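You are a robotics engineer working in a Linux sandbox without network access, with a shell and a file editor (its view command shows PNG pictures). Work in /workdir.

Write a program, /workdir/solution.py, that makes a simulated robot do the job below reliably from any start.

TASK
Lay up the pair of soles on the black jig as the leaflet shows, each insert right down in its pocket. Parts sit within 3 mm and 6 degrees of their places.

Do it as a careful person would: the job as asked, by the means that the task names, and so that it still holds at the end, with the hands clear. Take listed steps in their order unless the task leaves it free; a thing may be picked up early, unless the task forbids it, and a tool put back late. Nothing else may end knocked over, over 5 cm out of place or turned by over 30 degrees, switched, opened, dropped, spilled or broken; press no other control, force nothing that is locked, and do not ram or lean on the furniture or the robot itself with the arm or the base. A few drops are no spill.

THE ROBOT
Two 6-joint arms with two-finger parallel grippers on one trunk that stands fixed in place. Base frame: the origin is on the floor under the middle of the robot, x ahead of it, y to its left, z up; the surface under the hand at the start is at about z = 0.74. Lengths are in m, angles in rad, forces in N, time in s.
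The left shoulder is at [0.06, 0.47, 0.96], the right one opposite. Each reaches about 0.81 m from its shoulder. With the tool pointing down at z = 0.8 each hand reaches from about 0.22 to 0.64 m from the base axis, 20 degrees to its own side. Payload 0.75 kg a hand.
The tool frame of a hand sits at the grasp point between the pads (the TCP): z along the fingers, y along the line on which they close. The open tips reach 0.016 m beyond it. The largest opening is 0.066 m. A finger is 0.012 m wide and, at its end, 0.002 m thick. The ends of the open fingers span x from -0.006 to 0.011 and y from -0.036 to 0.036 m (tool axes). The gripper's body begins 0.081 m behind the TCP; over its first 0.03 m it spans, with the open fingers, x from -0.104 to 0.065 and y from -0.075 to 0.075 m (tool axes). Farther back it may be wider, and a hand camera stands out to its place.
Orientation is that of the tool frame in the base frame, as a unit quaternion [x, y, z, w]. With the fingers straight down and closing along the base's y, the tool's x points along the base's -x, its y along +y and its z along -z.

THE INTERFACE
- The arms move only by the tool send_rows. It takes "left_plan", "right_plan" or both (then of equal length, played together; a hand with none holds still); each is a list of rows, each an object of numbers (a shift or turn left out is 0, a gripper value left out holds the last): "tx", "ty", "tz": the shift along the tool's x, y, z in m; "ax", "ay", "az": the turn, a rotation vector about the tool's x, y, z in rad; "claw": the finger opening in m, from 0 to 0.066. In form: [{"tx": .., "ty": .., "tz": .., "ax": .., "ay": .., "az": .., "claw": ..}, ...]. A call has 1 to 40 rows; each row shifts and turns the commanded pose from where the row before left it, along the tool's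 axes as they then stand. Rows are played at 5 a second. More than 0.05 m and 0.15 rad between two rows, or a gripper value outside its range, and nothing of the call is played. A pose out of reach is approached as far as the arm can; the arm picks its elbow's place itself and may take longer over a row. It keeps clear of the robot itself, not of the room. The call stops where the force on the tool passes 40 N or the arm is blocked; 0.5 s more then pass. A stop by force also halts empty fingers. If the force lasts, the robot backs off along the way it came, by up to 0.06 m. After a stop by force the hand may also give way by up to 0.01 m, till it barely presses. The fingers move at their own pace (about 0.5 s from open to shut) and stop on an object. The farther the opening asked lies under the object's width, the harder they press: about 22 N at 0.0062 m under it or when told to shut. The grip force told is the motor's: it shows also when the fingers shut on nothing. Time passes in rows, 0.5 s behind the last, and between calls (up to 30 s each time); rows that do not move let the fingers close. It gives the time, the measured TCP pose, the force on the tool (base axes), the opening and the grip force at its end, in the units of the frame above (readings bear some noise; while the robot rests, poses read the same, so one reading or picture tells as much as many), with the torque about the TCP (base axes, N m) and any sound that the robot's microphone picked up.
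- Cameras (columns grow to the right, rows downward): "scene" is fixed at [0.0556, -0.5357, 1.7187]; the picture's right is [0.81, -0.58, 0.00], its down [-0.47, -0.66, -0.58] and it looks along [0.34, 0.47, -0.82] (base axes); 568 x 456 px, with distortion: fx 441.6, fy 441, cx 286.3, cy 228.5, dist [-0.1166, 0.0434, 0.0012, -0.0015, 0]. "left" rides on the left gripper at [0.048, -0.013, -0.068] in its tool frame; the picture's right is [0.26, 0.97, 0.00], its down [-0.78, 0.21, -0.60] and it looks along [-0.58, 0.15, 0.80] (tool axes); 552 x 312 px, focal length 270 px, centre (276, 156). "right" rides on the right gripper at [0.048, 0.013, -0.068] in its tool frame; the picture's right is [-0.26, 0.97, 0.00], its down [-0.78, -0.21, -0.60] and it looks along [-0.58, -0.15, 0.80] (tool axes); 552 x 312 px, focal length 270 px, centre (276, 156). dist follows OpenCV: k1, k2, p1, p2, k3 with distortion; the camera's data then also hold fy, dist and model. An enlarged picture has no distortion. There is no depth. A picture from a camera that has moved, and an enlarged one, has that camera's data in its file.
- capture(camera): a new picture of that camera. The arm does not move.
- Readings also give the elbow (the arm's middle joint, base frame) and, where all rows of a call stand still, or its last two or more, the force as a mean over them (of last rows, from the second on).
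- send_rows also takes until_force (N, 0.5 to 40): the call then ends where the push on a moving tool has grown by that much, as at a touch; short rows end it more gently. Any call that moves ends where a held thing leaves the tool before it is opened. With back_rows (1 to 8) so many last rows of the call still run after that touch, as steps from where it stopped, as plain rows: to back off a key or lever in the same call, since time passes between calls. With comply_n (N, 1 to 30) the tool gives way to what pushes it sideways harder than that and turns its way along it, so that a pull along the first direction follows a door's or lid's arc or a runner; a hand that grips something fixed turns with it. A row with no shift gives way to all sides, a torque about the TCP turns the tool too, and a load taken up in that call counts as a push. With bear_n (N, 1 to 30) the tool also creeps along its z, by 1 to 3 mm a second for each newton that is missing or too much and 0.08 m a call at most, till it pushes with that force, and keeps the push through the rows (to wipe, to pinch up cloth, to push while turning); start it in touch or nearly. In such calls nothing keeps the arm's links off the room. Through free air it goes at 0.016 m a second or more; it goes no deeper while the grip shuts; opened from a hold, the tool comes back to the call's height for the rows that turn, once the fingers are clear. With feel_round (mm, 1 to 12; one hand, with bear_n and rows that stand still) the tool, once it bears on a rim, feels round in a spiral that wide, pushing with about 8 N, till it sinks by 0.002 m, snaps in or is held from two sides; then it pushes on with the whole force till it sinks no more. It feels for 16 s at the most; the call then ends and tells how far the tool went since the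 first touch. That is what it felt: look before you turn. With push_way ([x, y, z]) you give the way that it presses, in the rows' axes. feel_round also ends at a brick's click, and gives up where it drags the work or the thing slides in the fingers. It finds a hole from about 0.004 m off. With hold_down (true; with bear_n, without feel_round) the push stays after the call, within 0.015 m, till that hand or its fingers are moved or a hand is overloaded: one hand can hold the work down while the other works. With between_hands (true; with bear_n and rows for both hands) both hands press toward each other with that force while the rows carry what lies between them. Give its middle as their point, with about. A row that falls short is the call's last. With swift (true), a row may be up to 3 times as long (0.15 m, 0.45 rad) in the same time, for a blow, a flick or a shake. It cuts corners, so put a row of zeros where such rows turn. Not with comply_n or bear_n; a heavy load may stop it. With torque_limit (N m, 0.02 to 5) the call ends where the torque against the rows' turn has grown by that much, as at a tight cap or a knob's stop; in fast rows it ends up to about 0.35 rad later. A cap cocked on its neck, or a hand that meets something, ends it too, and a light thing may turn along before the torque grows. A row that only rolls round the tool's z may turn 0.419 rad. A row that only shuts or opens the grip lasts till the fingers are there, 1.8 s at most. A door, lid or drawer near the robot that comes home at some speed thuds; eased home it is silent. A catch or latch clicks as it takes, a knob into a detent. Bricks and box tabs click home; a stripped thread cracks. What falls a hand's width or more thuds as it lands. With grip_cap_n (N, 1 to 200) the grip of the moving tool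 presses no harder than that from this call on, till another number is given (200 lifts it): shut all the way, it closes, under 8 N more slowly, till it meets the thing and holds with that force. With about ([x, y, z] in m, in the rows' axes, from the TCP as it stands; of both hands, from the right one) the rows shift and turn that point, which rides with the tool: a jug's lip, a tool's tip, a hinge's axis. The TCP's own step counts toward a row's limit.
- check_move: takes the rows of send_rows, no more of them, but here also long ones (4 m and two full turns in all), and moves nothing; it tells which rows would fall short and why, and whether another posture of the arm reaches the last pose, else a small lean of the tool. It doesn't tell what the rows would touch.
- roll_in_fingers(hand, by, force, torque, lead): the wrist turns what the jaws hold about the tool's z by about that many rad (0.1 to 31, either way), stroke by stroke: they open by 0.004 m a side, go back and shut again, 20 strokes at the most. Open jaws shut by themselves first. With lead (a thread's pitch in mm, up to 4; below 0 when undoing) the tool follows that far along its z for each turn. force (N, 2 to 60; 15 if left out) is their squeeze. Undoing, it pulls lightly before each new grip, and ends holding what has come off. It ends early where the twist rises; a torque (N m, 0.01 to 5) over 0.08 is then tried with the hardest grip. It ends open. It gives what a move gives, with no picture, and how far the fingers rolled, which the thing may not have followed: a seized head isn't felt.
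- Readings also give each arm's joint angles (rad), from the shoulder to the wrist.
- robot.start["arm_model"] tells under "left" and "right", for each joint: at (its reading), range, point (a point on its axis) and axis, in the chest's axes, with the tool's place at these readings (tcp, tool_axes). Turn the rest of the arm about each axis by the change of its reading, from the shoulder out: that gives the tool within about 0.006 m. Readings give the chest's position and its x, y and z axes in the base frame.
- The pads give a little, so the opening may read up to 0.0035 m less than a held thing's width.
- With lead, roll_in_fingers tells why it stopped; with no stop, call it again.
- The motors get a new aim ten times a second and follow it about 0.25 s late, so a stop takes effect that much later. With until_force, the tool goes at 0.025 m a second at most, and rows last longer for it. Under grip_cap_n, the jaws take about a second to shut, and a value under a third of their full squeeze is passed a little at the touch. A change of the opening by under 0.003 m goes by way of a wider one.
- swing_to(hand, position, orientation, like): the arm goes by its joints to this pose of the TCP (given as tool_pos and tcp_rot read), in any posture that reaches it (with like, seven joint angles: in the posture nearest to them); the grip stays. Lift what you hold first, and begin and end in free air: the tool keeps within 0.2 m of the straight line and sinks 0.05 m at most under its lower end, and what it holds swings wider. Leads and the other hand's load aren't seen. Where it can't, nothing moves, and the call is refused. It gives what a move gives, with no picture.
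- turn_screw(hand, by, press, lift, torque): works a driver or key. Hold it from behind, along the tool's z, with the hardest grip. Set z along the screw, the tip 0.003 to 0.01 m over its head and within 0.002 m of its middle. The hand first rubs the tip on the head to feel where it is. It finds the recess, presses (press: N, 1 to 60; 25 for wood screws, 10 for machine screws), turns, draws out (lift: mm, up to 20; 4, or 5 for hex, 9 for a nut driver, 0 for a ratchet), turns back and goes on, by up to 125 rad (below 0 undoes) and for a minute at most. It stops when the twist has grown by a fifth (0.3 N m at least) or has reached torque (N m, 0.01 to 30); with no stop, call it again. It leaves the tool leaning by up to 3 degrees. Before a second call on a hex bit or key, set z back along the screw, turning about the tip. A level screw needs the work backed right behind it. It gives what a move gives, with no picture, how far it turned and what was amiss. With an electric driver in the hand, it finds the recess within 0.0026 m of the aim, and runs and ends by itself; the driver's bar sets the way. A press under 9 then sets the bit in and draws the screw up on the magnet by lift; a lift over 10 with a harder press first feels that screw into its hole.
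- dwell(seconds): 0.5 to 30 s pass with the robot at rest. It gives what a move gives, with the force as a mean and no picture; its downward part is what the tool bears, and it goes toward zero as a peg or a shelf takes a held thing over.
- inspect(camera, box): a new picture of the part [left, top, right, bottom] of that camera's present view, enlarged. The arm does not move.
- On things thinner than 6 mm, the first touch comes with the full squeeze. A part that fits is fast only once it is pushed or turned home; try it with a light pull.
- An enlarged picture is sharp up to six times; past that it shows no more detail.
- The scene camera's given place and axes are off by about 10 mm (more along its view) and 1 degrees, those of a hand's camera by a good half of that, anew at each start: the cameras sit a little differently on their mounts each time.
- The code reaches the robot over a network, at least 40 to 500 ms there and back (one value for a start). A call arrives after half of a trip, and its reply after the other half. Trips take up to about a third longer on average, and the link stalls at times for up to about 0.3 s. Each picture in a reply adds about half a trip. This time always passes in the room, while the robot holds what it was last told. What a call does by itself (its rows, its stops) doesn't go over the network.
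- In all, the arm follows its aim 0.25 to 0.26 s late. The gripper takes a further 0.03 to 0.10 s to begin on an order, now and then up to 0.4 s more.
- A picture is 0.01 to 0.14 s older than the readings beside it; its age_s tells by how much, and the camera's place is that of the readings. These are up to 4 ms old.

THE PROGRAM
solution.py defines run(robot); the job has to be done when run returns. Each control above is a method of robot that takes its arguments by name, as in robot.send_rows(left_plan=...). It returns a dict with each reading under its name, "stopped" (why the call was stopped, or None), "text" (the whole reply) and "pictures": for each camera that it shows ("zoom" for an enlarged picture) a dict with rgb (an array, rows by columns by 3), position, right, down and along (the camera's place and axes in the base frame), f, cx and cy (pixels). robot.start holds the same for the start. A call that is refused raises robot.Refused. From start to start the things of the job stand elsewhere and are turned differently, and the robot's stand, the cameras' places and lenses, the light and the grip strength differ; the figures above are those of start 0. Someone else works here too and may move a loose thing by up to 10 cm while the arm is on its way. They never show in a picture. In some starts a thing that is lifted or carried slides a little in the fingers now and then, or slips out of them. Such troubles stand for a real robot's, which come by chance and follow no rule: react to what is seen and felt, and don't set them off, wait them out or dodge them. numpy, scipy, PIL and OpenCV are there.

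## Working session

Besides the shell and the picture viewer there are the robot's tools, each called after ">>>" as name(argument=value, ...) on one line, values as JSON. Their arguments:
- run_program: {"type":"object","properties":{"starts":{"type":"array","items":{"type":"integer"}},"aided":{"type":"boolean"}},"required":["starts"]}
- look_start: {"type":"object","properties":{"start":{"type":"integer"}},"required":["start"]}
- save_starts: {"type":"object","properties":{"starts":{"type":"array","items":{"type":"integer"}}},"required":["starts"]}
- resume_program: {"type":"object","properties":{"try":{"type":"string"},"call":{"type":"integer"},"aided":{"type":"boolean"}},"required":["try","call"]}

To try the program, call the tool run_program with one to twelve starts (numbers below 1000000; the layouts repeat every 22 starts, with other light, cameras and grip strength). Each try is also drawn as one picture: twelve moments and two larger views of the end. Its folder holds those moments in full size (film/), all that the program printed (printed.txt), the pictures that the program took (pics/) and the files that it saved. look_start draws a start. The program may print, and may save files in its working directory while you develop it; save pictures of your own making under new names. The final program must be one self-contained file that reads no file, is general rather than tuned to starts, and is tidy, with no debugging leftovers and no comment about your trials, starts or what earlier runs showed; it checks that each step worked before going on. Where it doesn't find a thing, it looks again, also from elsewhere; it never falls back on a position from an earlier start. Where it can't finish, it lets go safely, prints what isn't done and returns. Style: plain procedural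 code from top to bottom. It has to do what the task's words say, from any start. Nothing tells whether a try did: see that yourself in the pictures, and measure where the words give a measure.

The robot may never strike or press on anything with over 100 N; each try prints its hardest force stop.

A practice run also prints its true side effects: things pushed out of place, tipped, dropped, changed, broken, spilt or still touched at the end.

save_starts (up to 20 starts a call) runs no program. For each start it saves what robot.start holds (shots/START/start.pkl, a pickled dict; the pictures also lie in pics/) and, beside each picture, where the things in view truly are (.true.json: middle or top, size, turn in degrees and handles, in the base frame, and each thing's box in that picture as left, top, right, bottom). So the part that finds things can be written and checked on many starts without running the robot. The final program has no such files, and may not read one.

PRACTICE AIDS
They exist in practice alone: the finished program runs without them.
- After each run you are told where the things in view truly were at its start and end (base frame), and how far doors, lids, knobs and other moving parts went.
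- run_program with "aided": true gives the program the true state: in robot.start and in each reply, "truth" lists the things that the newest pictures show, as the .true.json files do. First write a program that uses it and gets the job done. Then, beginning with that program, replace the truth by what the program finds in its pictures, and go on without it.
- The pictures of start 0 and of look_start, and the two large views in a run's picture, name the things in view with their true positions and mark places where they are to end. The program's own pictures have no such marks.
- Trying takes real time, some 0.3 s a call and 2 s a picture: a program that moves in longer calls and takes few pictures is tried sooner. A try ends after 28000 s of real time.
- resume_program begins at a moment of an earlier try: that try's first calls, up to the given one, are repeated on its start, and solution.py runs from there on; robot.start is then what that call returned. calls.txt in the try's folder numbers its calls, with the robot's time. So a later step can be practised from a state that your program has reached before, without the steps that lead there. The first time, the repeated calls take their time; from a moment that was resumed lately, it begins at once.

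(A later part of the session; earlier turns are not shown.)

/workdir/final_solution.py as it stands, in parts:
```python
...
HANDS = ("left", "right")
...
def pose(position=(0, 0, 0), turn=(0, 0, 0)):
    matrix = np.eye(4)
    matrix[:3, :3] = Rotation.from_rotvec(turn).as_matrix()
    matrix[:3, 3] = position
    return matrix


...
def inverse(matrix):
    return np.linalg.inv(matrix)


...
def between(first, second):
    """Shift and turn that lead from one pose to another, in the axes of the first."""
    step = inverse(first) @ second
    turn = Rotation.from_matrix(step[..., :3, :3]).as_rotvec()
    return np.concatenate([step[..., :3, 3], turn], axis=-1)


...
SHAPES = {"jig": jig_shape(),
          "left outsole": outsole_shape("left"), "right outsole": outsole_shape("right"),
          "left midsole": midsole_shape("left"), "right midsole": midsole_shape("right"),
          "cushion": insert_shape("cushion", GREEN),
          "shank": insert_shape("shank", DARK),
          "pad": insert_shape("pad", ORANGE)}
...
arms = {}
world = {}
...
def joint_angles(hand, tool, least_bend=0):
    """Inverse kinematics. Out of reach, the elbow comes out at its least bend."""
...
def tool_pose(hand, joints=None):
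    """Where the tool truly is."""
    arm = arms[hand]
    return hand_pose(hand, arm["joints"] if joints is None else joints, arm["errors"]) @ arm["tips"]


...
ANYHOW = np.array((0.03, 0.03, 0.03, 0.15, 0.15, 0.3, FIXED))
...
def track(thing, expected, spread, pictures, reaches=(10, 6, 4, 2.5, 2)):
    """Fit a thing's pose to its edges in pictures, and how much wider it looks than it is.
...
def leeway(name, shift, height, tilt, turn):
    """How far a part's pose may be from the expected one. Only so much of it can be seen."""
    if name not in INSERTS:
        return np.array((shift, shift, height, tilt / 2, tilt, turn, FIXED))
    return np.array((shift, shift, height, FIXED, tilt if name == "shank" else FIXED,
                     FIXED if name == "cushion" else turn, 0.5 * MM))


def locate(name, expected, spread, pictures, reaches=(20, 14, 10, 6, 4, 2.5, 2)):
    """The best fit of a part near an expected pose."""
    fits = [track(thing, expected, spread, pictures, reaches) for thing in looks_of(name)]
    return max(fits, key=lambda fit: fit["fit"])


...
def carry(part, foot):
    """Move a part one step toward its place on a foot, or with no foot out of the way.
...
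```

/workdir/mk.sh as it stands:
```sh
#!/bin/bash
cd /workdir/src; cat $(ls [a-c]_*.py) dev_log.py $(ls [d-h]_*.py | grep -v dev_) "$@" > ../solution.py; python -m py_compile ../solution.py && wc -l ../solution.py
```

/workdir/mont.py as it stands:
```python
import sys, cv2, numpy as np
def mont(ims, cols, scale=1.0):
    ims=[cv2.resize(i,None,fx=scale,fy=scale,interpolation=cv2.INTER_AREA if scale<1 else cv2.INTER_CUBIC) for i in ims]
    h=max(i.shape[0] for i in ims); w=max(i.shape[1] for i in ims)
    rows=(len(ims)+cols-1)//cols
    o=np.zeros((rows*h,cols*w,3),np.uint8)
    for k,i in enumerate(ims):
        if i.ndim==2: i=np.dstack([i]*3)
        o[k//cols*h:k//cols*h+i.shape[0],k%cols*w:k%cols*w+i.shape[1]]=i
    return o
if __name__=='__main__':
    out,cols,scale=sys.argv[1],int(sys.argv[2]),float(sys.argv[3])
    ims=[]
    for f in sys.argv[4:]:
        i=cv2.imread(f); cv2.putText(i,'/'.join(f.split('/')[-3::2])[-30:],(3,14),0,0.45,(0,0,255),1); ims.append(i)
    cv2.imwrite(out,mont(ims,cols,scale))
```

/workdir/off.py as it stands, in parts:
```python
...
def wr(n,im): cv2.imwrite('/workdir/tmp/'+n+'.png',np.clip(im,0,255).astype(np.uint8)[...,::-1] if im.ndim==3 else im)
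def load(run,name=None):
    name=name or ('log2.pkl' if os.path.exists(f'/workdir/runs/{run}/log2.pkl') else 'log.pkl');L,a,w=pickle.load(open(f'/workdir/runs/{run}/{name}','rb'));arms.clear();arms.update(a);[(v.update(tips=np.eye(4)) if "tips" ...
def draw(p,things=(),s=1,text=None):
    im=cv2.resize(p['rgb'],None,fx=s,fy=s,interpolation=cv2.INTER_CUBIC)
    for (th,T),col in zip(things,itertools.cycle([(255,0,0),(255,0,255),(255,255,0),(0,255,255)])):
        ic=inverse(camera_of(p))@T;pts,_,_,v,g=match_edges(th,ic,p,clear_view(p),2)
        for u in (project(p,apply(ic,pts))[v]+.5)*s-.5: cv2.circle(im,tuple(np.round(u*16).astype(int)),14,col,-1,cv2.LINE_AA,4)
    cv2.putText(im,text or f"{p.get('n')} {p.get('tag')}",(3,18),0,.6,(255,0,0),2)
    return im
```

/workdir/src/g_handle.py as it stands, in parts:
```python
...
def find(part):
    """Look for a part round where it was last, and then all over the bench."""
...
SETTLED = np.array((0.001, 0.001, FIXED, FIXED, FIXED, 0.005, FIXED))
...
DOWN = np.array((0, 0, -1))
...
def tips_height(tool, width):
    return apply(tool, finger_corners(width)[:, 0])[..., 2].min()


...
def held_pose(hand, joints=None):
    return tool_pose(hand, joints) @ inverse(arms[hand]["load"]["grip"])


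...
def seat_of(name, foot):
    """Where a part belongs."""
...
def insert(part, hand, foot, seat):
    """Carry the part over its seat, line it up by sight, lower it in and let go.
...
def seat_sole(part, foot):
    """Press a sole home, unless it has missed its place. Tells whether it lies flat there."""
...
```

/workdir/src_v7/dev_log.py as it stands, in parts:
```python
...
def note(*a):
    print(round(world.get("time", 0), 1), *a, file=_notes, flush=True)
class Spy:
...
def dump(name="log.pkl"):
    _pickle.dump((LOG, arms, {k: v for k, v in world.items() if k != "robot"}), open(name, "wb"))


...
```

```bash
cd /workdir; awk '$1>=435 && $1<=540' runs/027_start45/notes.txt | sed -E "s/'foot_top_z.*//" | cut -c1-200; awk '$1>=642 && $1<=785' runs/027_start47/notes.txt | sed -E "s/'foot_top_z.*//" | cut -c1-200
```

```text
435.3   look right outsole 2 [(np.float64(0.97), np.float64(1.21), True)]
435.3   CHECK right outsole True side 0.9 up 1.5 mean 0.6 {'centre': [0.481, -0.111, 0.761], 'yaw': 0.0, 'tilt': 0, 
435.3 CHECKPOINT 197 left outsole
435.3 plan left outsole left cost 0.0 take 0.0 hold -32 0.04 lean 0.42 True [0.4799 0.0168 0.752 ] 0.02
442.4   look left outsole 1 [(np.float64(0.89), np.float64(0.62), True)]
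445.5   look left outsole 2 [(np.float64(0.9), np.float64(1.27), True)]
445.5     seen [ -0.5533  -0.187   -1.6388 -10.1385  14.8169   2.1372] z 0.7384
453.3   down [-2.2739  0.5612 -1.9884]
464.2   down [ 0.6578  0.8375 -1.7885]
465.6   gripped [ 0.1892  0.0381 -1.5789] width 57.6 of 56.4
470.3   held fit 0.86 seen 0.35 [-2.32    0.8108  0.3868  0.9475  4.9825  4.7202]
473.8   held fit 0.94 seen 0.35 [-0.0262 -0.0034  0.0199 -4.6542 -0.1448  1.1591]
473.8   seat fit 0.76 seen 0.26 [ 0.1452  0.3029 -0.0001 -0.      0.      1.3778]
478.9   over [-0.0573  0.357  10.3173  2.6219  0.2943  0.9682]
480.7   in [-0.7754 -0.0701  2.0024  2.4561  1.6144  3.1869] depth 0.0
489.8   look left outsole 2 [(np.float64(0.98), np.float64(1.28), True)]
489.8   CHECK left outsole False side 2.3 up 6.0 mean 4.2 {'centre': [0.483, 0.01, 0.764], 'yaw': 0.0, 'tilt': 2, 
501.8   pressed [ 0.5698 -1.7858  1.7886] [-3.8, 4.0, 16.6]
508.5   look left outsole 2 [(np.float64(0.99), np.float64(1.29), True)]
508.5   CHECK left outsole True side 2.4 up 5.5 mean 3.7 {'centre': [0.483, 0.01, 0.764], 'yaw': 0.0, 'tilt': 2, 
508.5 plan left outsole left cost 0.0 take 0.0 hold -32 0.04 lean 0.42 True [0.48   0.0171 0.752 ] 0.02
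511.4   look left outsole 1 [(np.float64(0.91), np.float64(0.57), True)]
514.5   look left outsole 2 [(np.float64(0.94), np.float64(1.24), True)]
514.5     seen [ -0.4361  -0.5234  -1.0397 -25.5041   4.2645   1.5609] z 0.7547
522.5   down [-0.5394  0.9066  0.4149]
523.9   gripped [-0.504   0.7266 -0.0766] width 57.1 of 56.4
528.2   held fit 0.81 seen 0.39 [ -1.778    1.4269  -0.1798  -0.9431 -14.4828   0.9953]
531.9   held fit 0.92 seen 0.38 [-0.0273  0.0284  0.067   0.8702 -1.8596  1.7646]
531.9   seat fit 0.81 seen 0.30 [-0.1928 -0.2274 -0.     -0.      0.      1.6397]
537.0   over [ 0.5639  0.1989 12.1962  3.9319  2.9446  0.4802]
539.0   in [ 0.016  -0.3251  2.2584  5.8931  2.2033  3.2668] depth 0.0
642.0 likeliest left outsole [0.6, 0.3, 0.17, 0.1] [array([0.5586, 0.161 , 0.739 ])]
642.0 plan left outsole left cost 0.4 take 0.0 hold -32 0.04 lean 0.61 True [ 0.5403 -0.0024  0.752 ] -0.02
654.9   look left outsole 1 [(np.float64(0.77), np.float64(0.72), True)]
658.4   look left outsole 2 [(np.float64(0.9), np.float64(1.28), True)]
658.4     seen [-0.154  -1.0911  1.33   26.4224  7.5211 -0.3858] z 0.7403
669.1   down [-2.346   0.797  -1.2783]
680.6   down [-1.2534  0.6378 -1.3573]
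682.2   gripped [ 0.0514  0.1984 -0.6412] width 57.0 of 56.4
687.0   held fit 0.53 seen 0.31 [ 0.8057  2.5321 -1.3358 13.7851  2.0915 20.5597]
691.0   held fit 0.64 seen 0.31 [  2.5083  -1.4935  -2.497   21.1076  33.3596 -27.4991]
691.0   seat fit 0.89 seen 0.22 [-0.849  -0.8135  0.0001  0.      0.      4.1919]
696.9   over [-0.9178  1.8143  8.8778  9.225  10.8277 -3.0853]
701.4   held fit 0.50 seen 0.31 [ 3.9401  0.3906 -1.401  16.4952 14.1625  0.9125]
701.4   seat fit 0.77 seen 0.26 [ 0.1185 -0.244   0.     -0.      0.      2.2951]
707.2   over [ 0.3883  0.2148 11.6606  3.8693  1.4277 -1.3568]
709.1   in [ 0.4935 -0.2112  6.6962 -1.8477 -1.6452 11.5718] depth 0.0
719.5   look left outsole 2 [(np.float64(1.0), np.float64(1.24), True)]
719.5   CHECK left outsole False side 2.5 up 8.7 mean 4.1 {'centre': [0.53, 0.008, 0.766], 'yaw': 0.0, 'tilt': 6, 
732.4   pressed [ 0.9615 -0.9738  2.4943] [-14.4, 17.0, 15.8]
739.5   look left outsole 2 [(np.float64(1.0), np.float64(1.24), True)]
739.5   CHECK left outsole True side 1.6 up 8.5 mean 4.2 {'centre': [0.53, 0.008, 0.765], 'yaw': 0.0, 'tilt': 5, 
739.5 plan left outsole left cost 0.5 take 0.0 hold -32 0.04 lean 0.61 True [ 0.5392 -0.0034  0.752 ] -0.02
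742.7   look left outsole 1 [(np.float64(0.92), np.float64(0.71), True)]
746.4   look left outsole 2 [(np.float64(0.91), np.float64(1.32), True)]
746.4     seen [ -0.9451   0.038   -0.5791 -18.4187   4.2596  -0.7431] z 0.7559
755.0   down [-0.54    0.2074 -3.1992]
757.1   gripped [-0.0303  0.9052 -3.5106] width 57.1 of 56.4
761.9   held fit 0.75 seen 0.27 [ 0.3539  2.396  -0.2588  2.351  -6.9123  9.8691]
765.9   held fit 0.80 seen 0.27 [ 0.0805 -0.053  -0.1254 -7.6614 -0.4761  0.4659]
765.9   seat fit 0.95 seen 0.13 [ 0.245   0.1569  0.0001 -0.      0.      1.8471]
771.9   over [-2.0395  1.4561  8.1521  8.6452  7.7252 -0.3231]
776.4   held fit 0.74 seen 0.28 [-0.4228 -0.0297 -0.2348 -4.8428  2.1188  0.5803]
776.4   seat fit 0.97 seen 0.12 [-0.0132  0.0493 -0.0001 -0.      0.      1.2088]
782.2   over [ 0.1112 -0.7175 11.7042  3.5606 -2.4269 -0.2478]
784.1   in [ 1.3505 -0.5857  6.3021  8.0281 -5.8526 -0.9678] depth 0.0
```

```bash
cd /workdir && cat > t49.py <<'EOF'
from off import *
ims=[]
for run,lo in (('027_start45',0),('027_start47',0)):
    L=load(run)
    P=[p for p in L if p['tag']=='insert' and p['load'] and p['load']['name']=='left outsole']
    print(run,len(P))
    for k,p in enumerate(P[:24]):
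        t=[t for t in p['truth'] if t['name']=='left-foot outsole'][0]
        held=tool_pose(p['hand'],p['joints'])@inverse(p['load']['grip'])
        f=locate('left outsole',held,leeway('left outsole',0.005,0.001,0.06,0.1),[p])
        f2=locate('left outsole',held,leeway('left outsole',0.005,0.01,0.2,0.1),[p])
        q=dict(p,covers=[(SHAPES['left outsole'],f['pose'])])
        j=track(SHAPES['jig'],world['jig'],5*SETTLED,[q],(8,5,3,2))
        j2=track(SHAPES['jig'],world['jig'],ANYHOW,[q],(8,5,3,2))
        rel=lambda J,H: np.round(between(J@pose((0,0.06,0.012)),H@pose((0,0,0.009)))*1000,1)
        print(p['n'],'true',np.round((np.array(t['centre'])-(0.482+0.05*(run[-1]=='7'),0.0105,0.752))*1000,1),t.get('tilt'),'est',rel(j['pose'],f['pose']),'free',rel(j2['pose'],f2['pose']),round(j['fit'],2),round(j2['fit'],2))
        if k in(0,1): ims.append(draw(p,[(SHAPES['left outsole'],f['pose']),(SHAPES['jig'],j['pose'])],s=1.5))
wr('m',np.vstack([np.hstack(ims[i:i+2]) for i in range(0,len(ims)-1,2)]))
EOF
python t49.py
```

```text
027_start45 55
217 true [-8.  82.5 66. ] 1 est [-7.8 82.1 65.1 19.8 24.7  2.2] free [-10.2  82.7  62.6 -80.   44.1   6.2] 1.0 1.0
219 true [11.  -1.5 51. ] 1 est [ 14.3  -1.7  50.7 -11.6  -0.2  -2.2] free [  8.5  -3.1  49.4 -83.4   3.4  11.2] 0.51 0.88
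254 true [-6.  81.5 69. ] 1 est [-5.  80.8 68.8 10.8  6.4 10.9] free [-4.4 80.7 68.8  8.2 10.2  8.5] 1.0 1.0
256 true [11.  -2.5 50. ] 1 est [13.  -2.6 50.  -3.8 -1.9 -0.2] free [ 10.9  -3.8  49.5 -39.    1.3  10.1] 0.61 0.79
291 true [-6.  81.5 66. ] 1 est [-5.  81.  66.  10.8 -1.5  5.8] free [  -7.4   81.9   64.  -111.8   17.1   11.7] 1.0 1.0
293 true [11.  -1.5 50. ] 1 est [ 13.8  -2.   49.5 -10.6  -1.9  -5.9] free [  9.8  -3.2  49.  -62.7   2.6   7.7] 0.59 0.84
299 true [10.  -0.5 44. ] 1 est [11.2 -0.7 43.8 -1.9  2.4  1.1] free [  8.   -1.4  42.7 -72.9   9.1  13.1] 0.7 0.89
306 true [10.  -0.5 46. ] 0 est [12.  -0.7 45.8  5.2  6.3  2.1] free [10.5 -2.  46.   4.1 -0.5 12.5] 0.66 0.92
313 true [10.   0.5 42. ] 0 est [11.6  0.5 41.5  4.6  5.2 -3.5] free [  7.9  -0.1  40.2 -76.9   8.9  11.2] 0.69 0.97
321 true [12.   0.5 48. ] 2 est [ 13.1   0.3  47.1  -3.8 -18.7  19.7] free [ 10.   -0.7  46.5 -58.2 -17.9  32.7] 0.7 0.9
327 true [11.  -0.5 48. ] 0 est [12.1 -0.9 47.1 -7.   1.3 -1. ] free [  8.9  -1.7  46.3 -85.5   7.6   6.4] 0.69 0.92
362 true [-5.  81.5 68. ] 1 est [-4.1 80.4 67.5 14.5 -7.8  3.2] free [-3.7 80.5 67.5  9.  -4.6  1. ] 1.0 1.0
364 true [11.  -0.5 50. ] 2 est [ 13.1  -0.8  50.  -16.9  -1.1  -0.4] free [ 12.2  -2.2  50.8 -12.5 -11.6   9.2] 0.61 0.88
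370 true [10.   0.5 41. ] 0 est [11.1  0.4 40.1  6.4  8.2 -1.5] free [  8.   -0.2  39.  -64.2  10.8  10. ] 0.71 0.94
378 true [10.   0.5 44. ] 1 est [12.   0.2 43.6  1.3 -0.7  6.4] free [  8.4  -1.   42.7 -46.8  -1.    9.4] 0.58 0.91
414 true [-6.  80.5 67. ] 1 est [ -5.   80.1  66.2  13.  -11.2  10.9] free [ -6.   80.5  65.1 -21.9   1.8  11.6] 1.0 1.0
416 true [10.  -1.5 50. ] 1 est [12.5 -2.  49.7 -9.   2.  -2.1] free [11.7 -3.6 50.5  4.7 -3.3  4.4] 0.6 0.88
422 true [ 9.   0.5 40. ] 0 est [10.8  0.4 40.1  5.4  6.3  2.5] free [  7.2  -0.2  38.9 -76.8  15.3  17.3] 0.69 0.94
430 true [11.  -0.5 49. ] 1 est [13.6 -1.1 47.9 -1.5  1.4 -0.6] free [  9.6  -2.3  48.1 -16.1  -7.3  13.9] 0.63 0.92
436 true [ 9.   1.5 40. ] 1 est [10.6  0.9 40.  14.3  2.4  0.5] free [  7.1   0.2  39.1 -57.6   3.8  14.9] 0.71 0.97
444 true [11.  -1.5 48. ] 1 est [12.5 -1.8 47.7  4.5  1.3 -4.5] free [  8.7  -2.5  46.7 -77.8   3.7  10.7] 0.63 0.88
451 true [10.  -0.5 45. ] 0 est [11.7 -1.1 44.6  3.8  4.3 -1. ] free [  9.1  -2.1  44.  -39.4   1.5  11.3] 0.67 0.94
488 true [-5.  80.5 66. ] 1 est [-4.5 79.4 66.2  6.8 -5.1  3.3] free [-3.7 79.6 66.2 -4.7 -0.1 -0.5] 1.0 1.0
490 true [11.  -2.5 50. ] 1 est [ 12.6  -2.6  50.  -17.7  -5.2  -1.1] free [  9.1  -3.6  48.8 -82.1   5.   12.1] 0.61 0.85
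027_start47 48
296 true [ 0.  80.5 76. ] 3 est [-0.4 83.4 79.7  8.3 -5.1 -9.7] free [  1.8  76.9  75.8 -86.1 131.6   2.6] 0.73 0.98
298 true [11.  -2.5 47. ] 4 est [ 12.5  -1.5  48.2  15.   26.5 -27.5] free [  8.9  -0.7  39.1  55.7  29.  -40.5] 0.92 0.96
304 true [ 7.  -1.5 50. ] 3 est [13.6 -0.1 50.  12.   8.7 -0.1] free [  7.6  -0.2  42.7  52.4   4.  -20.8] 0.69 0.71
339 true [-5.  80.5 68. ] 1 est [-4.  80.3 66.9 14.8  3.8 17.9] free [-2.9 80.8 67.5 -0.2 14.6 14.8] 0.95 0.95
341 true [ 8.  -3.5 53. ] 1 est [  7.4  -2.3  51.7 -13.8  -8.2   4.9] free [ 10.1  -1.   43.6  41.9   3.8 -31.7] 0.95 0.95
347 true [ 9.  -1.5 51. ] 1 est [  9.5  -1.1  49.2 -12.   -0.2   1.4] free [  9.   -0.1  42.   49.7  -3.1 -15. ] 0.94 0.94
388 true [-5.  81.5 66. ] 1 est [-3.7 80.4 64.7  5.3  7.3 14.8] free [-3.5 80.8 66.2 -3.8  6.7 17.3] 1.0 1.0
390 true [ 9.  -1.5 52. ] 1 est [  9.2  -1.2  50.4 -15.1  -5.8   7.7] free [  7.1   0.3  42.    8.6 -14.1  -1.2] 0.95 0.94
425 true [-2.  83.5 70. ] 2 est [ 1.6 82.9 66.  18.6 27.3 37.6] free [ -0.8  82.5  70.1 -25.  -12.5  34. ] 1.0 1.0
427 true [ 8.  -2.5 54. ] 4 est [ 10.   -1.1  50.2 -10.4   1.2   5.2] free [  6.9  -0.5  45.6 -11.5 -45.5 -10.9] 0.95 0.88
433 true [ 8.  -2.5 52. ] 4 est [  9.8  -0.9  48.3 -11.6   1.7  11.7] free [  7.9  -0.2  43.5  -5.1 -46.2 -12.4] 0.95 0.95
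439 true [ 8.  -3.5 55. ] 4 est [ 10.5  -2.2  50.9 -13.4  -2.8  11.8] free [  6.2  -1.4  46.2 -22.5 -59.1   1.3] 0.88 0.84
494 true [-1.  84.5 66. ] 1 est [ 1.7 83.7 65.5  7.3 12.1 17.1] free [ -0.1  84.8  60.8 -96.4  69.6  33.9] 1.0 1.0
496 true [ 9.  -2.5 52. ] 2 est [ 13.4  -1.6  49.2 -10.7   9.8  13.4] free [  7.7  -0.9  44.1  44.4 -57.3   3.2] 0.88 0.73
502 true [ 6.  -2.5 42. ] 2 est [ 9.7 -1.8 42.9  1.1  2.9 -7.6] free [  7.2  -0.3  35.6 -63.7  77.3   4.5] 0.94 0.95
508 true [ 8.  -3.5 50. ] 2 est [  9.1  -2.8  49.4 -17.1  19.7  13.5] free [ 7.5 -2.  43.5 56.6 -0.8 -1.3] 0.57 0.57
514 true [ 9.  -2.5 51. ] 2 est [ 13.7  -0.9  48.6 -10.6   5.1  17.4] free [  7.6  -1.3  44.3  68.2 -28.8   8.3] 0.68 0.66
520 true [ 8.  -1.5 52. ] 2 est [10.7 -0.4 49.  -4.6 21.1 16.2] free [  8.1  -0.4  45.4  58.  -34.4  -5.7] 0.64 0.62
555 true [-3.  83.5 67. ] 1 est [-1.4 82.3 65.3 -0.8  0.9 12.4] free [-11.6  86.6  55.4 -48.4 -10.3  74.4] 1.0 0.89
557 true [ 9.  -1.5 52. ] 1 est [12.3 -0.4 48.7 -0.6  9.8 13.5] free [  10.8    0.8   44.  -147.    68.     1. ] 0.95 0.9
563 true [ 8.  -1.5 52. ] 2 est [10.3 -0.7 48.3  9.2 22.   9.4] free [ 11.    0.3  43.9  40.8 -10.8 -29.9] 0.95 0.95
569 true [10.  -2.5 53. ] 4 est [ 11.3  -1.   48.4 -10.5   1.3  11.9] free [  2.8  -2.3  46.1  38.8 -71.   32.7] 0.79 0.74
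575 true [10.  -0.5 48. ] 2 est [12.8  0.5 45.1 10.8 29.7  7.7] free [  9.7   1.   39.1  17.2   4.9 -16.2] 0.95 0.9
617 true [-3.  83.5 67. ] 0 est [-1.6 83.4 65.7 15.1  4.9 13.7] free [-2.  83.7 66.6 -8.4  5.2 18.7] 0.96 1.0
```

View /workdir/tmp/m.png

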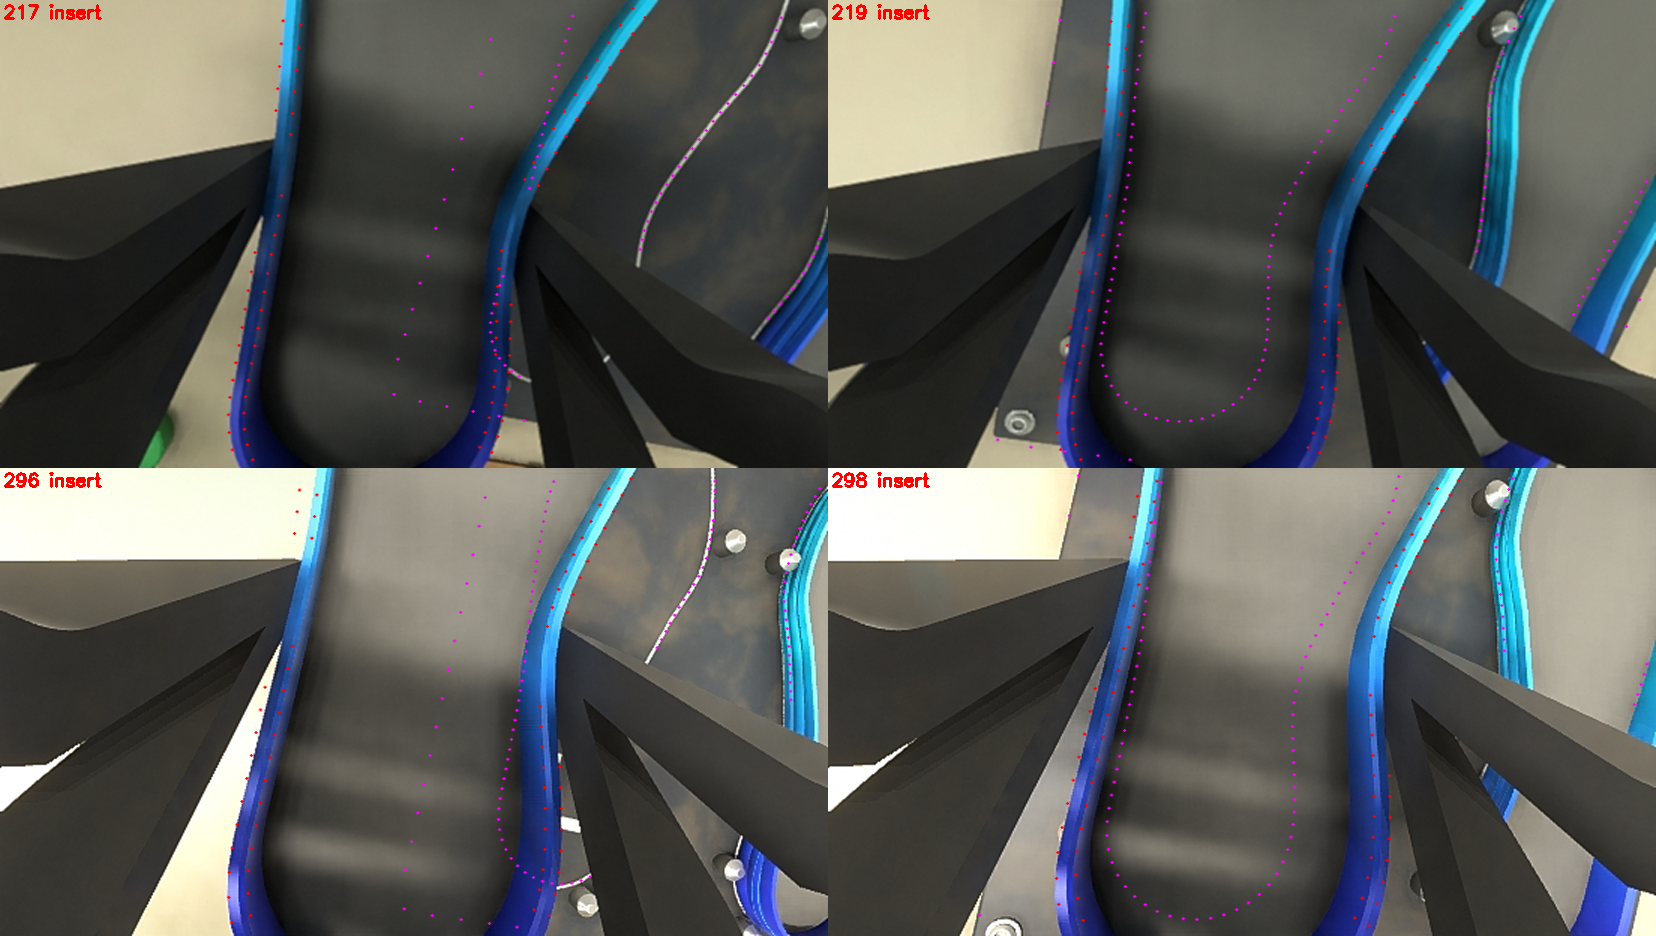

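```bash
cd /workdir && grep CHECKPOINT runs/027_start45/notes.txt runs/027_start47/notes.txt && cat > src/x11.py <<'EOF'


def resume(robot, path):
    spy = Spy(robot)
    a, w = _pickle.load(open(path, 'rb'))
    arms.update(a); world.update(w); world["robot"] = spy
    for hand in HANDS:
        tool = pose(robot.start[hand + "_tool_pos"], Rotation.from_quat(robot.start[hand + "_tcp_rot"]).as_rotvec())
        arms[hand]["joints"] = arms[hand]["aim"] = joint_angles(hand, tool)
        arms[hand]["width"] = robot.start[hand + "_width"]
    return spy
_let_go = let_go
MODE = {}
def let_go(hand, height=0.03):
    if world["tag"] == "insert" and arms[hand]["load"] and MODE.get("feel"):
        arm = arms[hand]
        seat = seat_of(arm["load"]["name"], "left")
        way = tool_pose(hand)[:3, :3].T @ DOWN
        reply = world["robot"].send_rows(**{hand + "_plan": [{"tx": 0.0}] * 3}, bear_n=MODE["bear"], feel_round=MODE["feel"], push_way=way.tolist())
        tool = pose(reply[hand + "_tool_pos"], Rotation.from_quat(reply[hand + "_tcp_rot"]).as_rotvec())
        arm["joints"], arm["width"] = joint_angles(hand, tool), reply[hand + "_width"]
        arm["aim"] = arm["joints"]
        note("  FELT", between(seat, held_pose(hand)) * 1000, reply["text"][:400].replace("\n", " "))
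    _let_go(hand, height)
def run(robot):
    resume(robot, '/workdir/runs/027_start47/state257.pkl' if robot.start["time_s"] > 550 else '/workdir/runs/027_start45/state197.pkl')
    part = [p for p in world["parts"] if p["name"] == "left outsole"][0]
    try:
        for feel, bear in ((8, 8), (8, 8), (12, 8), (5, 5)):
            MODE.update(feel=feel, bear=bear)
            note("TRIAL", feel, bear)
            for _ in range(4):
                if (part["pose"] is not None or find(part)) and carry(part, "left"):
                    break
            seat_sole(part, "left")
    finally:
        dump()
EOF
./mk.sh x11.py
```

```text
runs/027_start45/notes.txt:164.7 CHECKPOINT 68 ready
runs/027_start45/notes.txt:230.6 CHECKPOINT 88 right outsole
runs/027_start45/notes.txt:435.3 CHECKPOINT 197 left outsole
runs/027_start47/notes.txt:174.8 CHECKPOINT 69 ready
runs/027_start47/notes.txt:284.6 CHECKPOINT 102 right outsole
runs/027_start47/notes.txt:598.6 CHECKPOINT 255 left outsole
1930 ../solution.py
```

```bash
cd /workdir && sed -i 's/state257/state255/' src/x11.py && ./mk.sh x11.py
```

```text
1930 ../solution.py
```

>>> resume_program(try="027_start45", call=197, aided=true)

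```text
start 45: the program ran to its end; ended at 1814 s after 658 calls; force stops 0; side effects: none; picture: runs/028_start45/film.png
truly, at the start (base frame, m): left-foot outsole middle [0.549, 0.171, 0.749], turned 3.0 degrees; left-foot midsole middle [0.534, -0.284, 0.752], turned -171.0 degrees; heel cushion middle [0.377, 0.202, 0.746], turned 44.0 degrees; arch shank middle [0.454, -0.094, 0.755], turned 48.0 degrees; forefoot pad middle [0.317, -0.27, 0.744], turned -128.0 degrees; right-foot outsole middle [0.467, 0.391, 0.749], turned 162.0 degrees; right-foot midsole middle [0.556, -0.455, 0.752], turned 5.0 degrees; heel cushion middle [0.299, 0.184, 0.746], turned 137.0 degrees; arch shank middle [0.312, -0.195, 0.743], turned 81.0 degrees; forefoot pad middle [0.343, -0.435, 0.744], turned 43.0 degrees; shank rest middle [0.298, -0.11, 0.745], turned -90.0 degrees
truly, at the end (base frame, m): left-foot outsole middle [0.322, 0.233, 0.748], turned -40.0 degrees; left-foot midsole middle [0.534, -0.284, 0.752], turned -171.0 degrees; heel cushion middle [0.393, 0.266, 0.746], turned -118.0 degrees; arch shank middle [0.449, -0.226, 0.743], turned 13.0 degrees; forefoot pad middle [0.317, -0.27, 0.744], turned -128.0 degrees; right-foot outsole middle [0.481, -0.111, 0.761], turned 0.0 degrees; right-foot midsole middle [0.556, -0.455, 0.752], turned 5.0 degrees; heel cushion middle [0.282, 0.187, 0.746], turned 116.0 degrees; arch shank middle [0.312, -0.195, 0.743], turned 81.0 degrees; forefoot pad middle [0.343, -0.435, 0.744], turned 43.0 degrees; shank rest middle [0.298, 0.01, 0.745], turned -90.0 degrees; shank rest middle [0.298, -0.11, 0.745], turned -90.0 degrees; leaflet middle [0.804, -0.073, 0.873], turned -92.0 degrees
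```

```bash
cd /workdir; cat runs/028_start45/notes.txt | sed -E "s/'foot_top_z.*//" | cut -c1-420 | head -70
```

```text
435.3 TRIAL 8 8
435.3 plan left outsole left cost 0.0 take 0.0 hold -32 0.04 lean 0.42 True [0.4799 0.0168 0.752 ] 0.02
437.3   look left outsole 1 [(np.float64(0.89), np.float64(0.61), True)]
440.4   look left outsole 2 [(np.float64(0.91), np.float64(1.27), True)]
440.4     seen [ -0.8105  -0.4674  -1.7355 -13.2132  16.4085   2.0986] z 0.7383
448.2   down [-1.7536  0.0834 -2.5945]
449.6   gripped [-1.2451 -0.1234 -2.6625] width 57.1 of 56.4
454.3   held fit 0.73 seen 0.34 [-1.072   0.5348  0.1774  0.6882 -0.769   1.6702]
457.8   held fit 0.96 seen 0.34 [-0.4203  0.0166 -0.1811  1.3277  6.2306  1.2383]
457.8   seat fit 0.77 seen 0.23 [ 0.3107  0.2976 -0.0001 -0.      0.      0.56  ]
462.8   over [ 1.3447 -1.061  11.8692 -1.8762  5.7159 -3.8827]
467.0   held fit 0.89 seen 0.34 [ 0.1258  0.0155  0.0292  1.6077  0.9678 -0.0664]
467.0   seat fit 0.84 seen 0.21 [ 0.1793 -0.0108 -0.0001 -0.     -0.      1.3969]
474.8   over [ -1.3368   0.0433   9.535  -10.0063  -1.0969  -2.6449]
479.0   held fit 0.93 seen 0.34 [ 0.0545  0.0301  0.055  -0.6833 -0.7912  0.8976]
479.0   seat fit 0.79 seen 0.22 [-0.1869  0.0514 -0.0001 -0.     -0.     -0.2549]
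483.9   over [-0.3854  1.1861 12.7171  8.311   3.6605  2.1221]
488.2   held fit 0.90 seen 0.34 [-0.042   0.0191 -0.0494  0.1849  2.1783  0.5572]
488.2   seat fit 0.80 seen 0.22 [ 0.1402 -0.0611 -0.0001 -0.     -0.     -0.0807]
496.0   over [-0.9915 -0.3171  9.201  -5.7413 -1.4643 -3.8865]
497.8   in [-0.4403 -0.5652  2.5157 -5.3637 -6.662  -3.3157] depth 0.0
515.2   FELT [ -1.1176  -0.8628   2.2665 -26.0997 -35.4034  -1.8843] time_s: 515.2 left_tool_pos: [0.4335, 0.0009, 0.7741] left_tcp_rot: [0.97, 0.018, 0.24, 0.044] left_ft_force: [-6.2, 10.6, 13.5] left_mean force: [-3.44, 2.57, 11.01] left_torque: [-0.09, -0.17, -0.18] left_width: 0.0571 left_grip_force: 32.9 left_joint angles: [1.018, 0.904, 0.0, 1.183, -0.529, 0.787, -1.761] left_elbow: [0.2033, 0.2379, 1.0964] ri
524.3   look left outsole 2 [(np.float64(0.99), np.float64(1.17), True)]
524.3   CHECK left outsole False side 1.3 up 1.9 mean 1.2 {'centre': [0.481, 0.011, 0.761], 'yaw': -1.0, 'tilt': 0, 
534.5   pressed [ 0.5845 -1.3728  0.4362] [-1.7, 3.3, 6.7]
540.7   look left outsole 2 [(np.float64(1.0), np.float64(1.18), True)]
540.7   CHECK left outsole True side 1.9 up 1.7 mean 0.6 {'centre': [0.481, 0.011, 0.761], 'yaw': 0.0, 'tilt': 0, 
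540.7 TRIAL 8 8
540.7 plan left outsole left cost 0.0 take 0.0 hold -32 0.04 lean 0.42 True [0.4803 0.0171 0.752 ] 0.02
543.5   look left outsole 1 [(np.float64(0.95), np.float64(0.51), True)]
546.6   look left outsole 2 [(np.float64(0.95), np.float64(1.12), True)]
546.6     seen [ 0.5921 -0.5488 -0.3754  0.4136 13.9405 -1.9571] z 0.7516
555.5   down [ 0.0423  0.2569 -0.0054]
556.9   gripped [ 0.8043 -0.722   0.1225] width 57.5 of 56.4
561.3   held fit 0.56 seen 0.49 [  10.6179    3.4334   -0.2754  -15.8242 -265.117    56.0121]
565.4   held fit 0.63 seen 0.48 [ 0.4931 -0.1154  0.4763 -1.8186 -4.2716 -2.7592]
565.4   seat fit 0.83 seen 0.26 [-0.2821  0.0073 -0.0001 -0.      0.      0.7369]
571.9   over [ 0.1234 -1.735  12.9168  2.7285  2.3008 -3.2469]
576.1   held fit 0.66 seen 0.48 [-1.069  -0.5342  0.5818  5.3863 11.2704 -7.5858]
576.1   seat fit 0.85 seen 0.26 [ 0.042  -0.1024 -0.0001 -0.      0.      0.4641]
582.7   over [ 0.019  -0.9732 14.1206 -2.1371  2.99   -1.6236]
587.0   held fit 0.69 seen 0.49 [ -1.4858  -0.799    0.9942   6.667   13.3696 -12.8143]
587.0   seat fit 0.81 seen 0.26 [ 0.1824 -0.0982  0.0001 -0.      0.     -0.3033]
594.9   over [-1.8112  1.6453  5.3844  8.6186  5.2297 -2.7587]
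599.1   held fit 0.69 seen 0.49 [ -1.5616  -0.8429   0.3738   4.003   43.2365 -13.953 ]
599.1   seat fit 0.84 seen 0.25 [-0.0892  0.0804  0.     -0.      0.     -0.2771]
606.0   over [-1.1106  0.7019 10.2488  3.5581  4.0469 -1.3058]
610.3   held fit 0.70 seen 0.49 [-0.6379 -0.1941 -0.4873  4.3556 34.6801 -5.8879]
610.3   seat fit 0.83 seen 0.26 [-0.1505  0.0902 -0.0001 -0.      0.      0.0773]
618.4   over [-0.7752 -0.4194 10.1579  3.0175 10.8608 -2.4885]
620.2   in [-0.4916 -0.4233  2.0244 -2.8441  8.0235 -0.808 ] depth 0.0
637.8   FELT [ -1.8951   0.9065  -1.9703 -28.7979 -34.2529   6.4534] time_s: 637.8 left_tool_pos: [0.4336, 0.0039, 0.7791] left_tcp_rot: [0.986, 0.019, 0.16, 0.041] left_ft_force: [9.6, -12.1, 11.4] left_mean force: [0.27, 1.0, 10.58] left_torque: [0.64, 0.12, 0.26] left_width: 0.0564 left_grip_force: 29.6 left_joint angles: [0.969, 0.922, 0.0, 1.082, -0.283, 0.906, -1.986] left_elbow: [0.2151, 0.2449, 1.0972] right_
640.1 CALL 113 send_rows None time_s: 640.1 left_tool_pos: [0.4344, 0.0047, 0.7798] left_tcp_rot: [0.986, 0.02, 0.161, 0.041] left_ft_force: [1.0, -0.6, 0.6] left_mean force: [-0.53, 0.63, 0.73] left_torque: [0.05, 0.19, 0.07] lef
648.1   look left outsole 2 [(np.float64(0.96), np.float64(1.13), True)]
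648.1   CHECK left outsole False side 1.3 up 1.7 mean 0.5 {'centre': [0.481, 0.01, 0.761], 'yaw': 0.0, 'tilt': 0, 
658.0   pressed [1.3482 0.6294 0.1494] [-10.3, 13.6, 9.9]
664.6   look left outsole 2 [(np.float64(0.11), np.float64(1.11), True)]
664.6   look left outsole 1 [(np.float64(0.27), np.float64(0.38), True)]
664.6 TRIAL 12 8
680.6 likeliest left outsole [0.3, 0.05] [False]
736.0 likeliest left outsole [0.25, 0.04] [False]
794.2 likeliest left outsole [0.15, 0.05] [False]
818.1 likeliest left outsole [0.3] [False]
874.0 likeliest left outsole [0.25, 0.04, 0.02] [False]
933.6 likeliest left outsole [0.15, 0.06, 0.05, 0.04] [False]
957.4 likeliest left outsole [0.3] [False]
1012.5 likeliest left outsole [0.25, 0.03] [False]
1071.0 likeliest left outsole [0.15, 0.06, 0.05] [False]
1095.9 likeliest left outsole [0.3] [False]
1151.4 likeliest left outsole [0.25, 0.04, 0.02] [False]
```

```bash
cd /workdir && cat > t50.py <<'EOF'
from off import *
L=load('028_start45')
P=[p for p in L if p['n']<135]
for p in P:
    t=[t for t in p['truth'] if t['name']=='left-foot outsole']
    print(p['n'],p['tag'],p['hand'],tool_pose(p['hand'],p['joints'])[:3,3],p['width'],t and (t[0]['centre'],t[0].get('yaw'),t[0].get('tilt')))
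Q=P[-8:] if 0 else [p for p in P if p['n']>60][:4]+[p for p in P if p['n']>112][:4]
ims=[draw(p) for p in Q]
wr('m',np.vstack([np.hstack(ims[i:i+2]) for i in range(0,len(ims)-1,2)]))
EOF
python t50.py; grep "CALL 113" runs/028_start45/notes.txt | head -1; sed -n '305,330p' runs/028_start45/calls.txt
```

```text
3 take far left [0.5035 0.2257 0.8441] 0.0661 ([0.549, 0.171, 0.749], 3.0, 0)
5 take near left [0.5197 0.1836 0.8016] 0.0661 ([0.549, 0.171, 0.749], 3.0, 0)
14 insert left [0.4352 0.1065 0.823 ] 0.0571 ([0.477, 0.094, 0.816], 0.0, 2)
16 insert left [0.453  0.0236 0.8063] 0.0571 ([0.494, 0.011, 0.8], 0.0, 1)
22 insert left [0.4525 0.0259 0.7984] 0.0571 ([0.494, 0.014, 0.792], 0.0, 1)
30 insert left [0.4528 0.0238 0.8036] 0.0571 ([0.494, 0.012, 0.797], 0.0, 1)
36 insert left [0.4526 0.0247 0.7999] 0.0571 ([0.494, 0.013, 0.793], 1.0, 1)
48 check left [0.4407 0.0562 0.8511] 0.0659 ([0.481, 0.011, 0.761], -1.0, 0)
50 check left [ 0.4403 -0.0024  0.8613] 0.0659 ([0.481, 0.011, 0.761], -1.0, 0)
58 check left [0.4385 0.0554 0.8511] 0.0661 ([0.481, 0.011, 0.761], 0.0, 0)
60 check left [ 0.4402 -0.0024  0.8625] 0.0661 ([0.481, 0.011, 0.761], 0.0, 0)
62 take far left [0.431  0.0681 0.8266] 0.0661 ([0.481, 0.011, 0.761], 0.0, 0)
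64 take near left [0.4445 0.0266 0.7954] 0.0661 ([0.481, 0.011, 0.761], 0.0, 0)
74 insert left [0.4311 0.1062 0.8125] 0.0563 ([0.473, 0.095, 0.811], 1.0, 22)
76 insert left [0.4423 0.0266 0.8036] 0.0565 ([0.481, 0.013, 0.793], -2.0, 8)
83 insert left [0.4412 0.0256 0.8028] 0.0565 ([0.481, 0.013, 0.79], -1.0, 5)
90 insert left [0.4422 0.0256 0.8033] 0.0562 ([0.482, 0.013, 0.79], -1.0, 4)
98 insert left [0.4421 0.0265 0.8001] 0.0562 ([0.482, 0.014, 0.785], 0.0, 1)
105 insert left [0.4428 0.0262 0.7989] 0.0562 ([0.483, 0.014, 0.784], 0.0, 1)
117 check left [0.4323 0.0615 0.8495] 0.0659 ([0.481, 0.01, 0.761], 0.0, 0)
119 check left [0.4322 0.0018 0.8618] 0.0659 ([0.481, 0.01, 0.761], 0.0, 0)
127 check left [0.431  0.06   0.8476] 0.0452 ([0.48, 0.048, 0.838], 2.0, 11)
129 check left [0.4313 0.0019 0.8598] 0.0452 ([0.48, -0.01, 0.851], 3.0, 12)
131 find left [0.3973 0.0565 0.9155] 0.0453 ([0.427, 0.012, 0.918], -45.0, 26)
134 find left [0.4652 0.1237 0.9193] 0.0453 ([0.496, 0.077, 0.924], -45.0, 26)
640.1 CALL 113 send_rows None time_s: 640.1 left_tool_pos: [0.4344, 0.0047, 0.7798] left_tcp_rot: [0.986, 0.02, 0.161, 0.041] left_ft_force: [1.0, -0.6, 0.6] left_mean force: [-0.53, 0.63, 0.73] left_torque: [0.05, 0.19, 0.07] lef
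305 615.6 s send_rows
306 617.0 s send_rows
307 618.4 s send_rows
308 620.2 s send_rows
309 637.8 s send_rows
310 640.1 s send_rows
311 642.1 s send_rows
312 644.1 s send_rows
313 645.7 s send_rows
314 646.0 s capture
315 648.1 s send_rows
316 648.4 s capture
317 651.0 s send_rows
318 653.3 s send_rows
319 654.8 s send_rows
320 656.2 s send_rows
321 658.0 s send_rows
322 660.2 s send_rows
323 662.2 s send_rows
324 662.5 s capture
325 664.6 s send_rows
326 664.9 s capture
327 668.3 s send_rows
328 668.5 s capture
329 677.6 s send_rows
330 680.6 s send_rows
```

View /workdir/tmp/m.png

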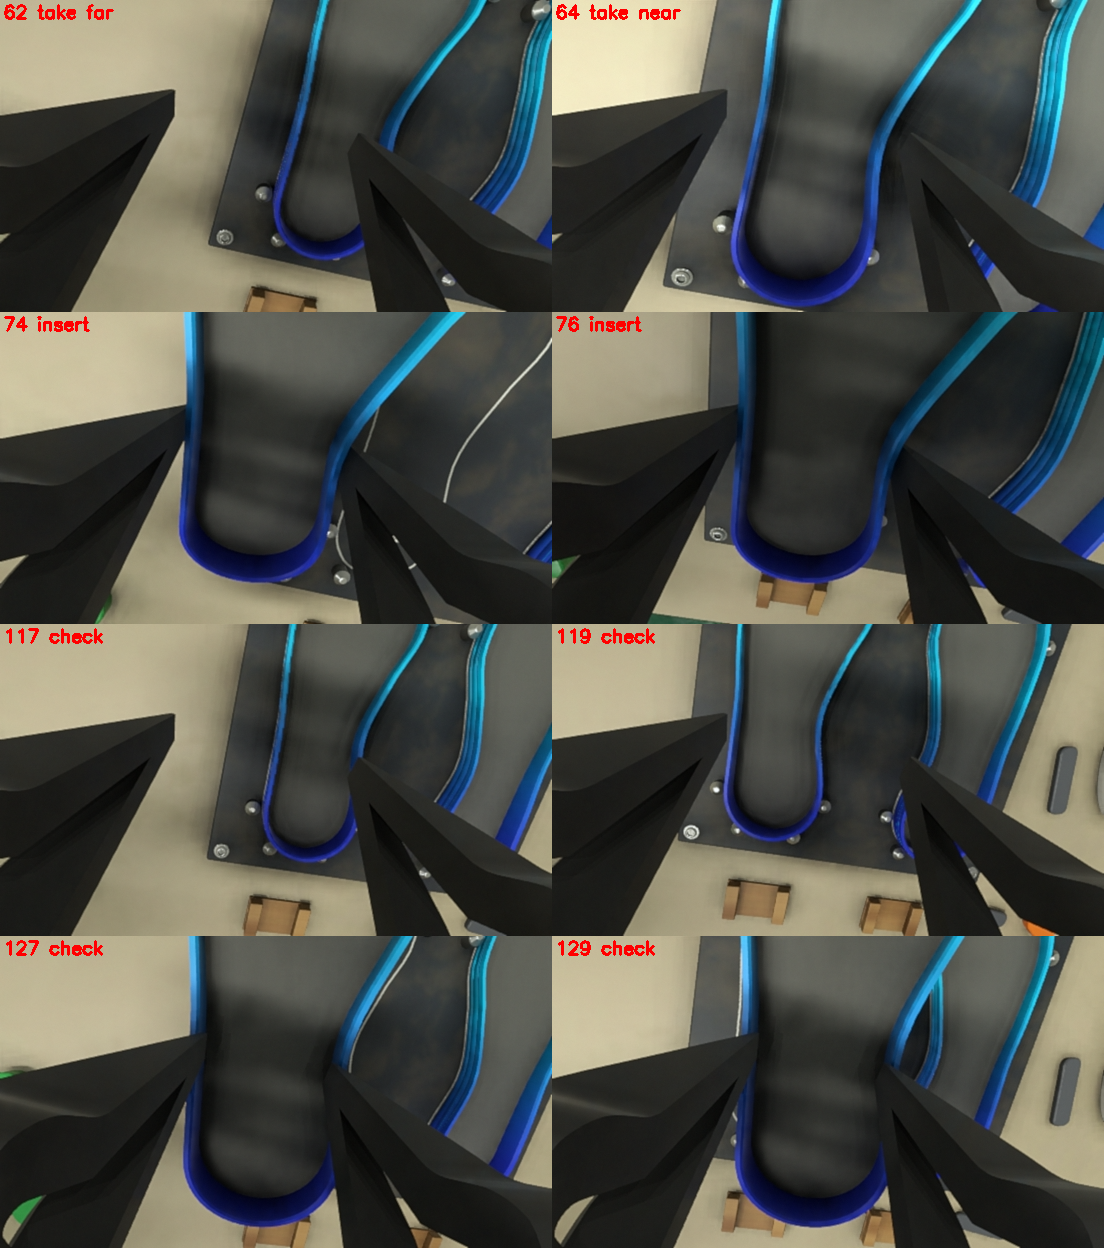

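```bash
cd /workdir && cat > src/x12.py <<'EOF'


def resume(robot, path):
    spy = Spy(robot)
    a, w = _pickle.load(open(path, 'rb'))
    arms.update(a); world.update(w); world["robot"] = spy
    for hand in HANDS:
        tool = pose(robot.start[hand + "_tool_pos"], Rotation.from_quat(robot.start[hand + "_tcp_rot"]).as_rotvec())
        arms[hand]["joints"] = arms[hand]["aim"] = joint_angles(hand, tool)
        arms[hand]["width"] = robot.start[hand + "_width"]
    return spy
def run(robot):
    spy = resume(robot, '/workdir/runs/027_start45/state197.pkl')
    print(robot.start["text"])
    print("tool", tool_pose("left")[:3, 3], "tips", tips_height(tool_pose("left"), 0))
    r = spy.capture(camera="scene")
    print([t for t in r["truth"] if t["name"] == "left-foot outsole"])
EOF
./mk.sh x12.py; python - <<'EOF'
import pickle,sys
sys.path.insert(0,'/workdir')
L,a,w=pickle.load(open('/workdir/runs/028_start45/log.pkl','rb'))
print(w['reply']['text'])
EOF
```

```text
1910 ../solution.py
time_s: 1813.0
left_tool_pos: [0.3348, 0.3739, 0.9799]
left_tcp_rot: [0.99, -0.007, 0.139, 0.01]
left_ft_force: [1.5, -1.6, 0.3]
left_mean force: [2.06, -1.21, 0.47]
left_torque: [0.12, 0.07, 0.03]
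left_width: 0.0657
left_grip_force: 0.0
left_joint angles: [0.394, -0.354, 0.0, 2.231, -0.101, 1.0, -2.719]
left_elbow: [0.0178, 0.4873, 1.2622]
right_tool_pos: [0.447, 0.0447, 0.8839]
right_tcp_rot: [0.971, 0.128, 0.2, -0.002]
right_ft_force: [-5.7, -8.8, 0.4]
right_mean force: [-8.35, -13.38, 0.0]
right_torque: [0.17, -0.23, 0.1]
right_width: 0.066
right_grip_force: 0.1
right_joint angles: [1.021, 1.068, 0.0, 0.45, -0.314, 1.367, -2.358]
right_elbow: [0.2134, -0.2198, 1.0529]
right joints allow a turn about the tool's z of: [5.411, -0.698]
chest position: [-0.0, 0.0001, 0.96]
chest axes: [[1.0, 0.0, 0.0], [0.0, 1.0, 0.0], [0.0, 0.0, 1.0]]
```

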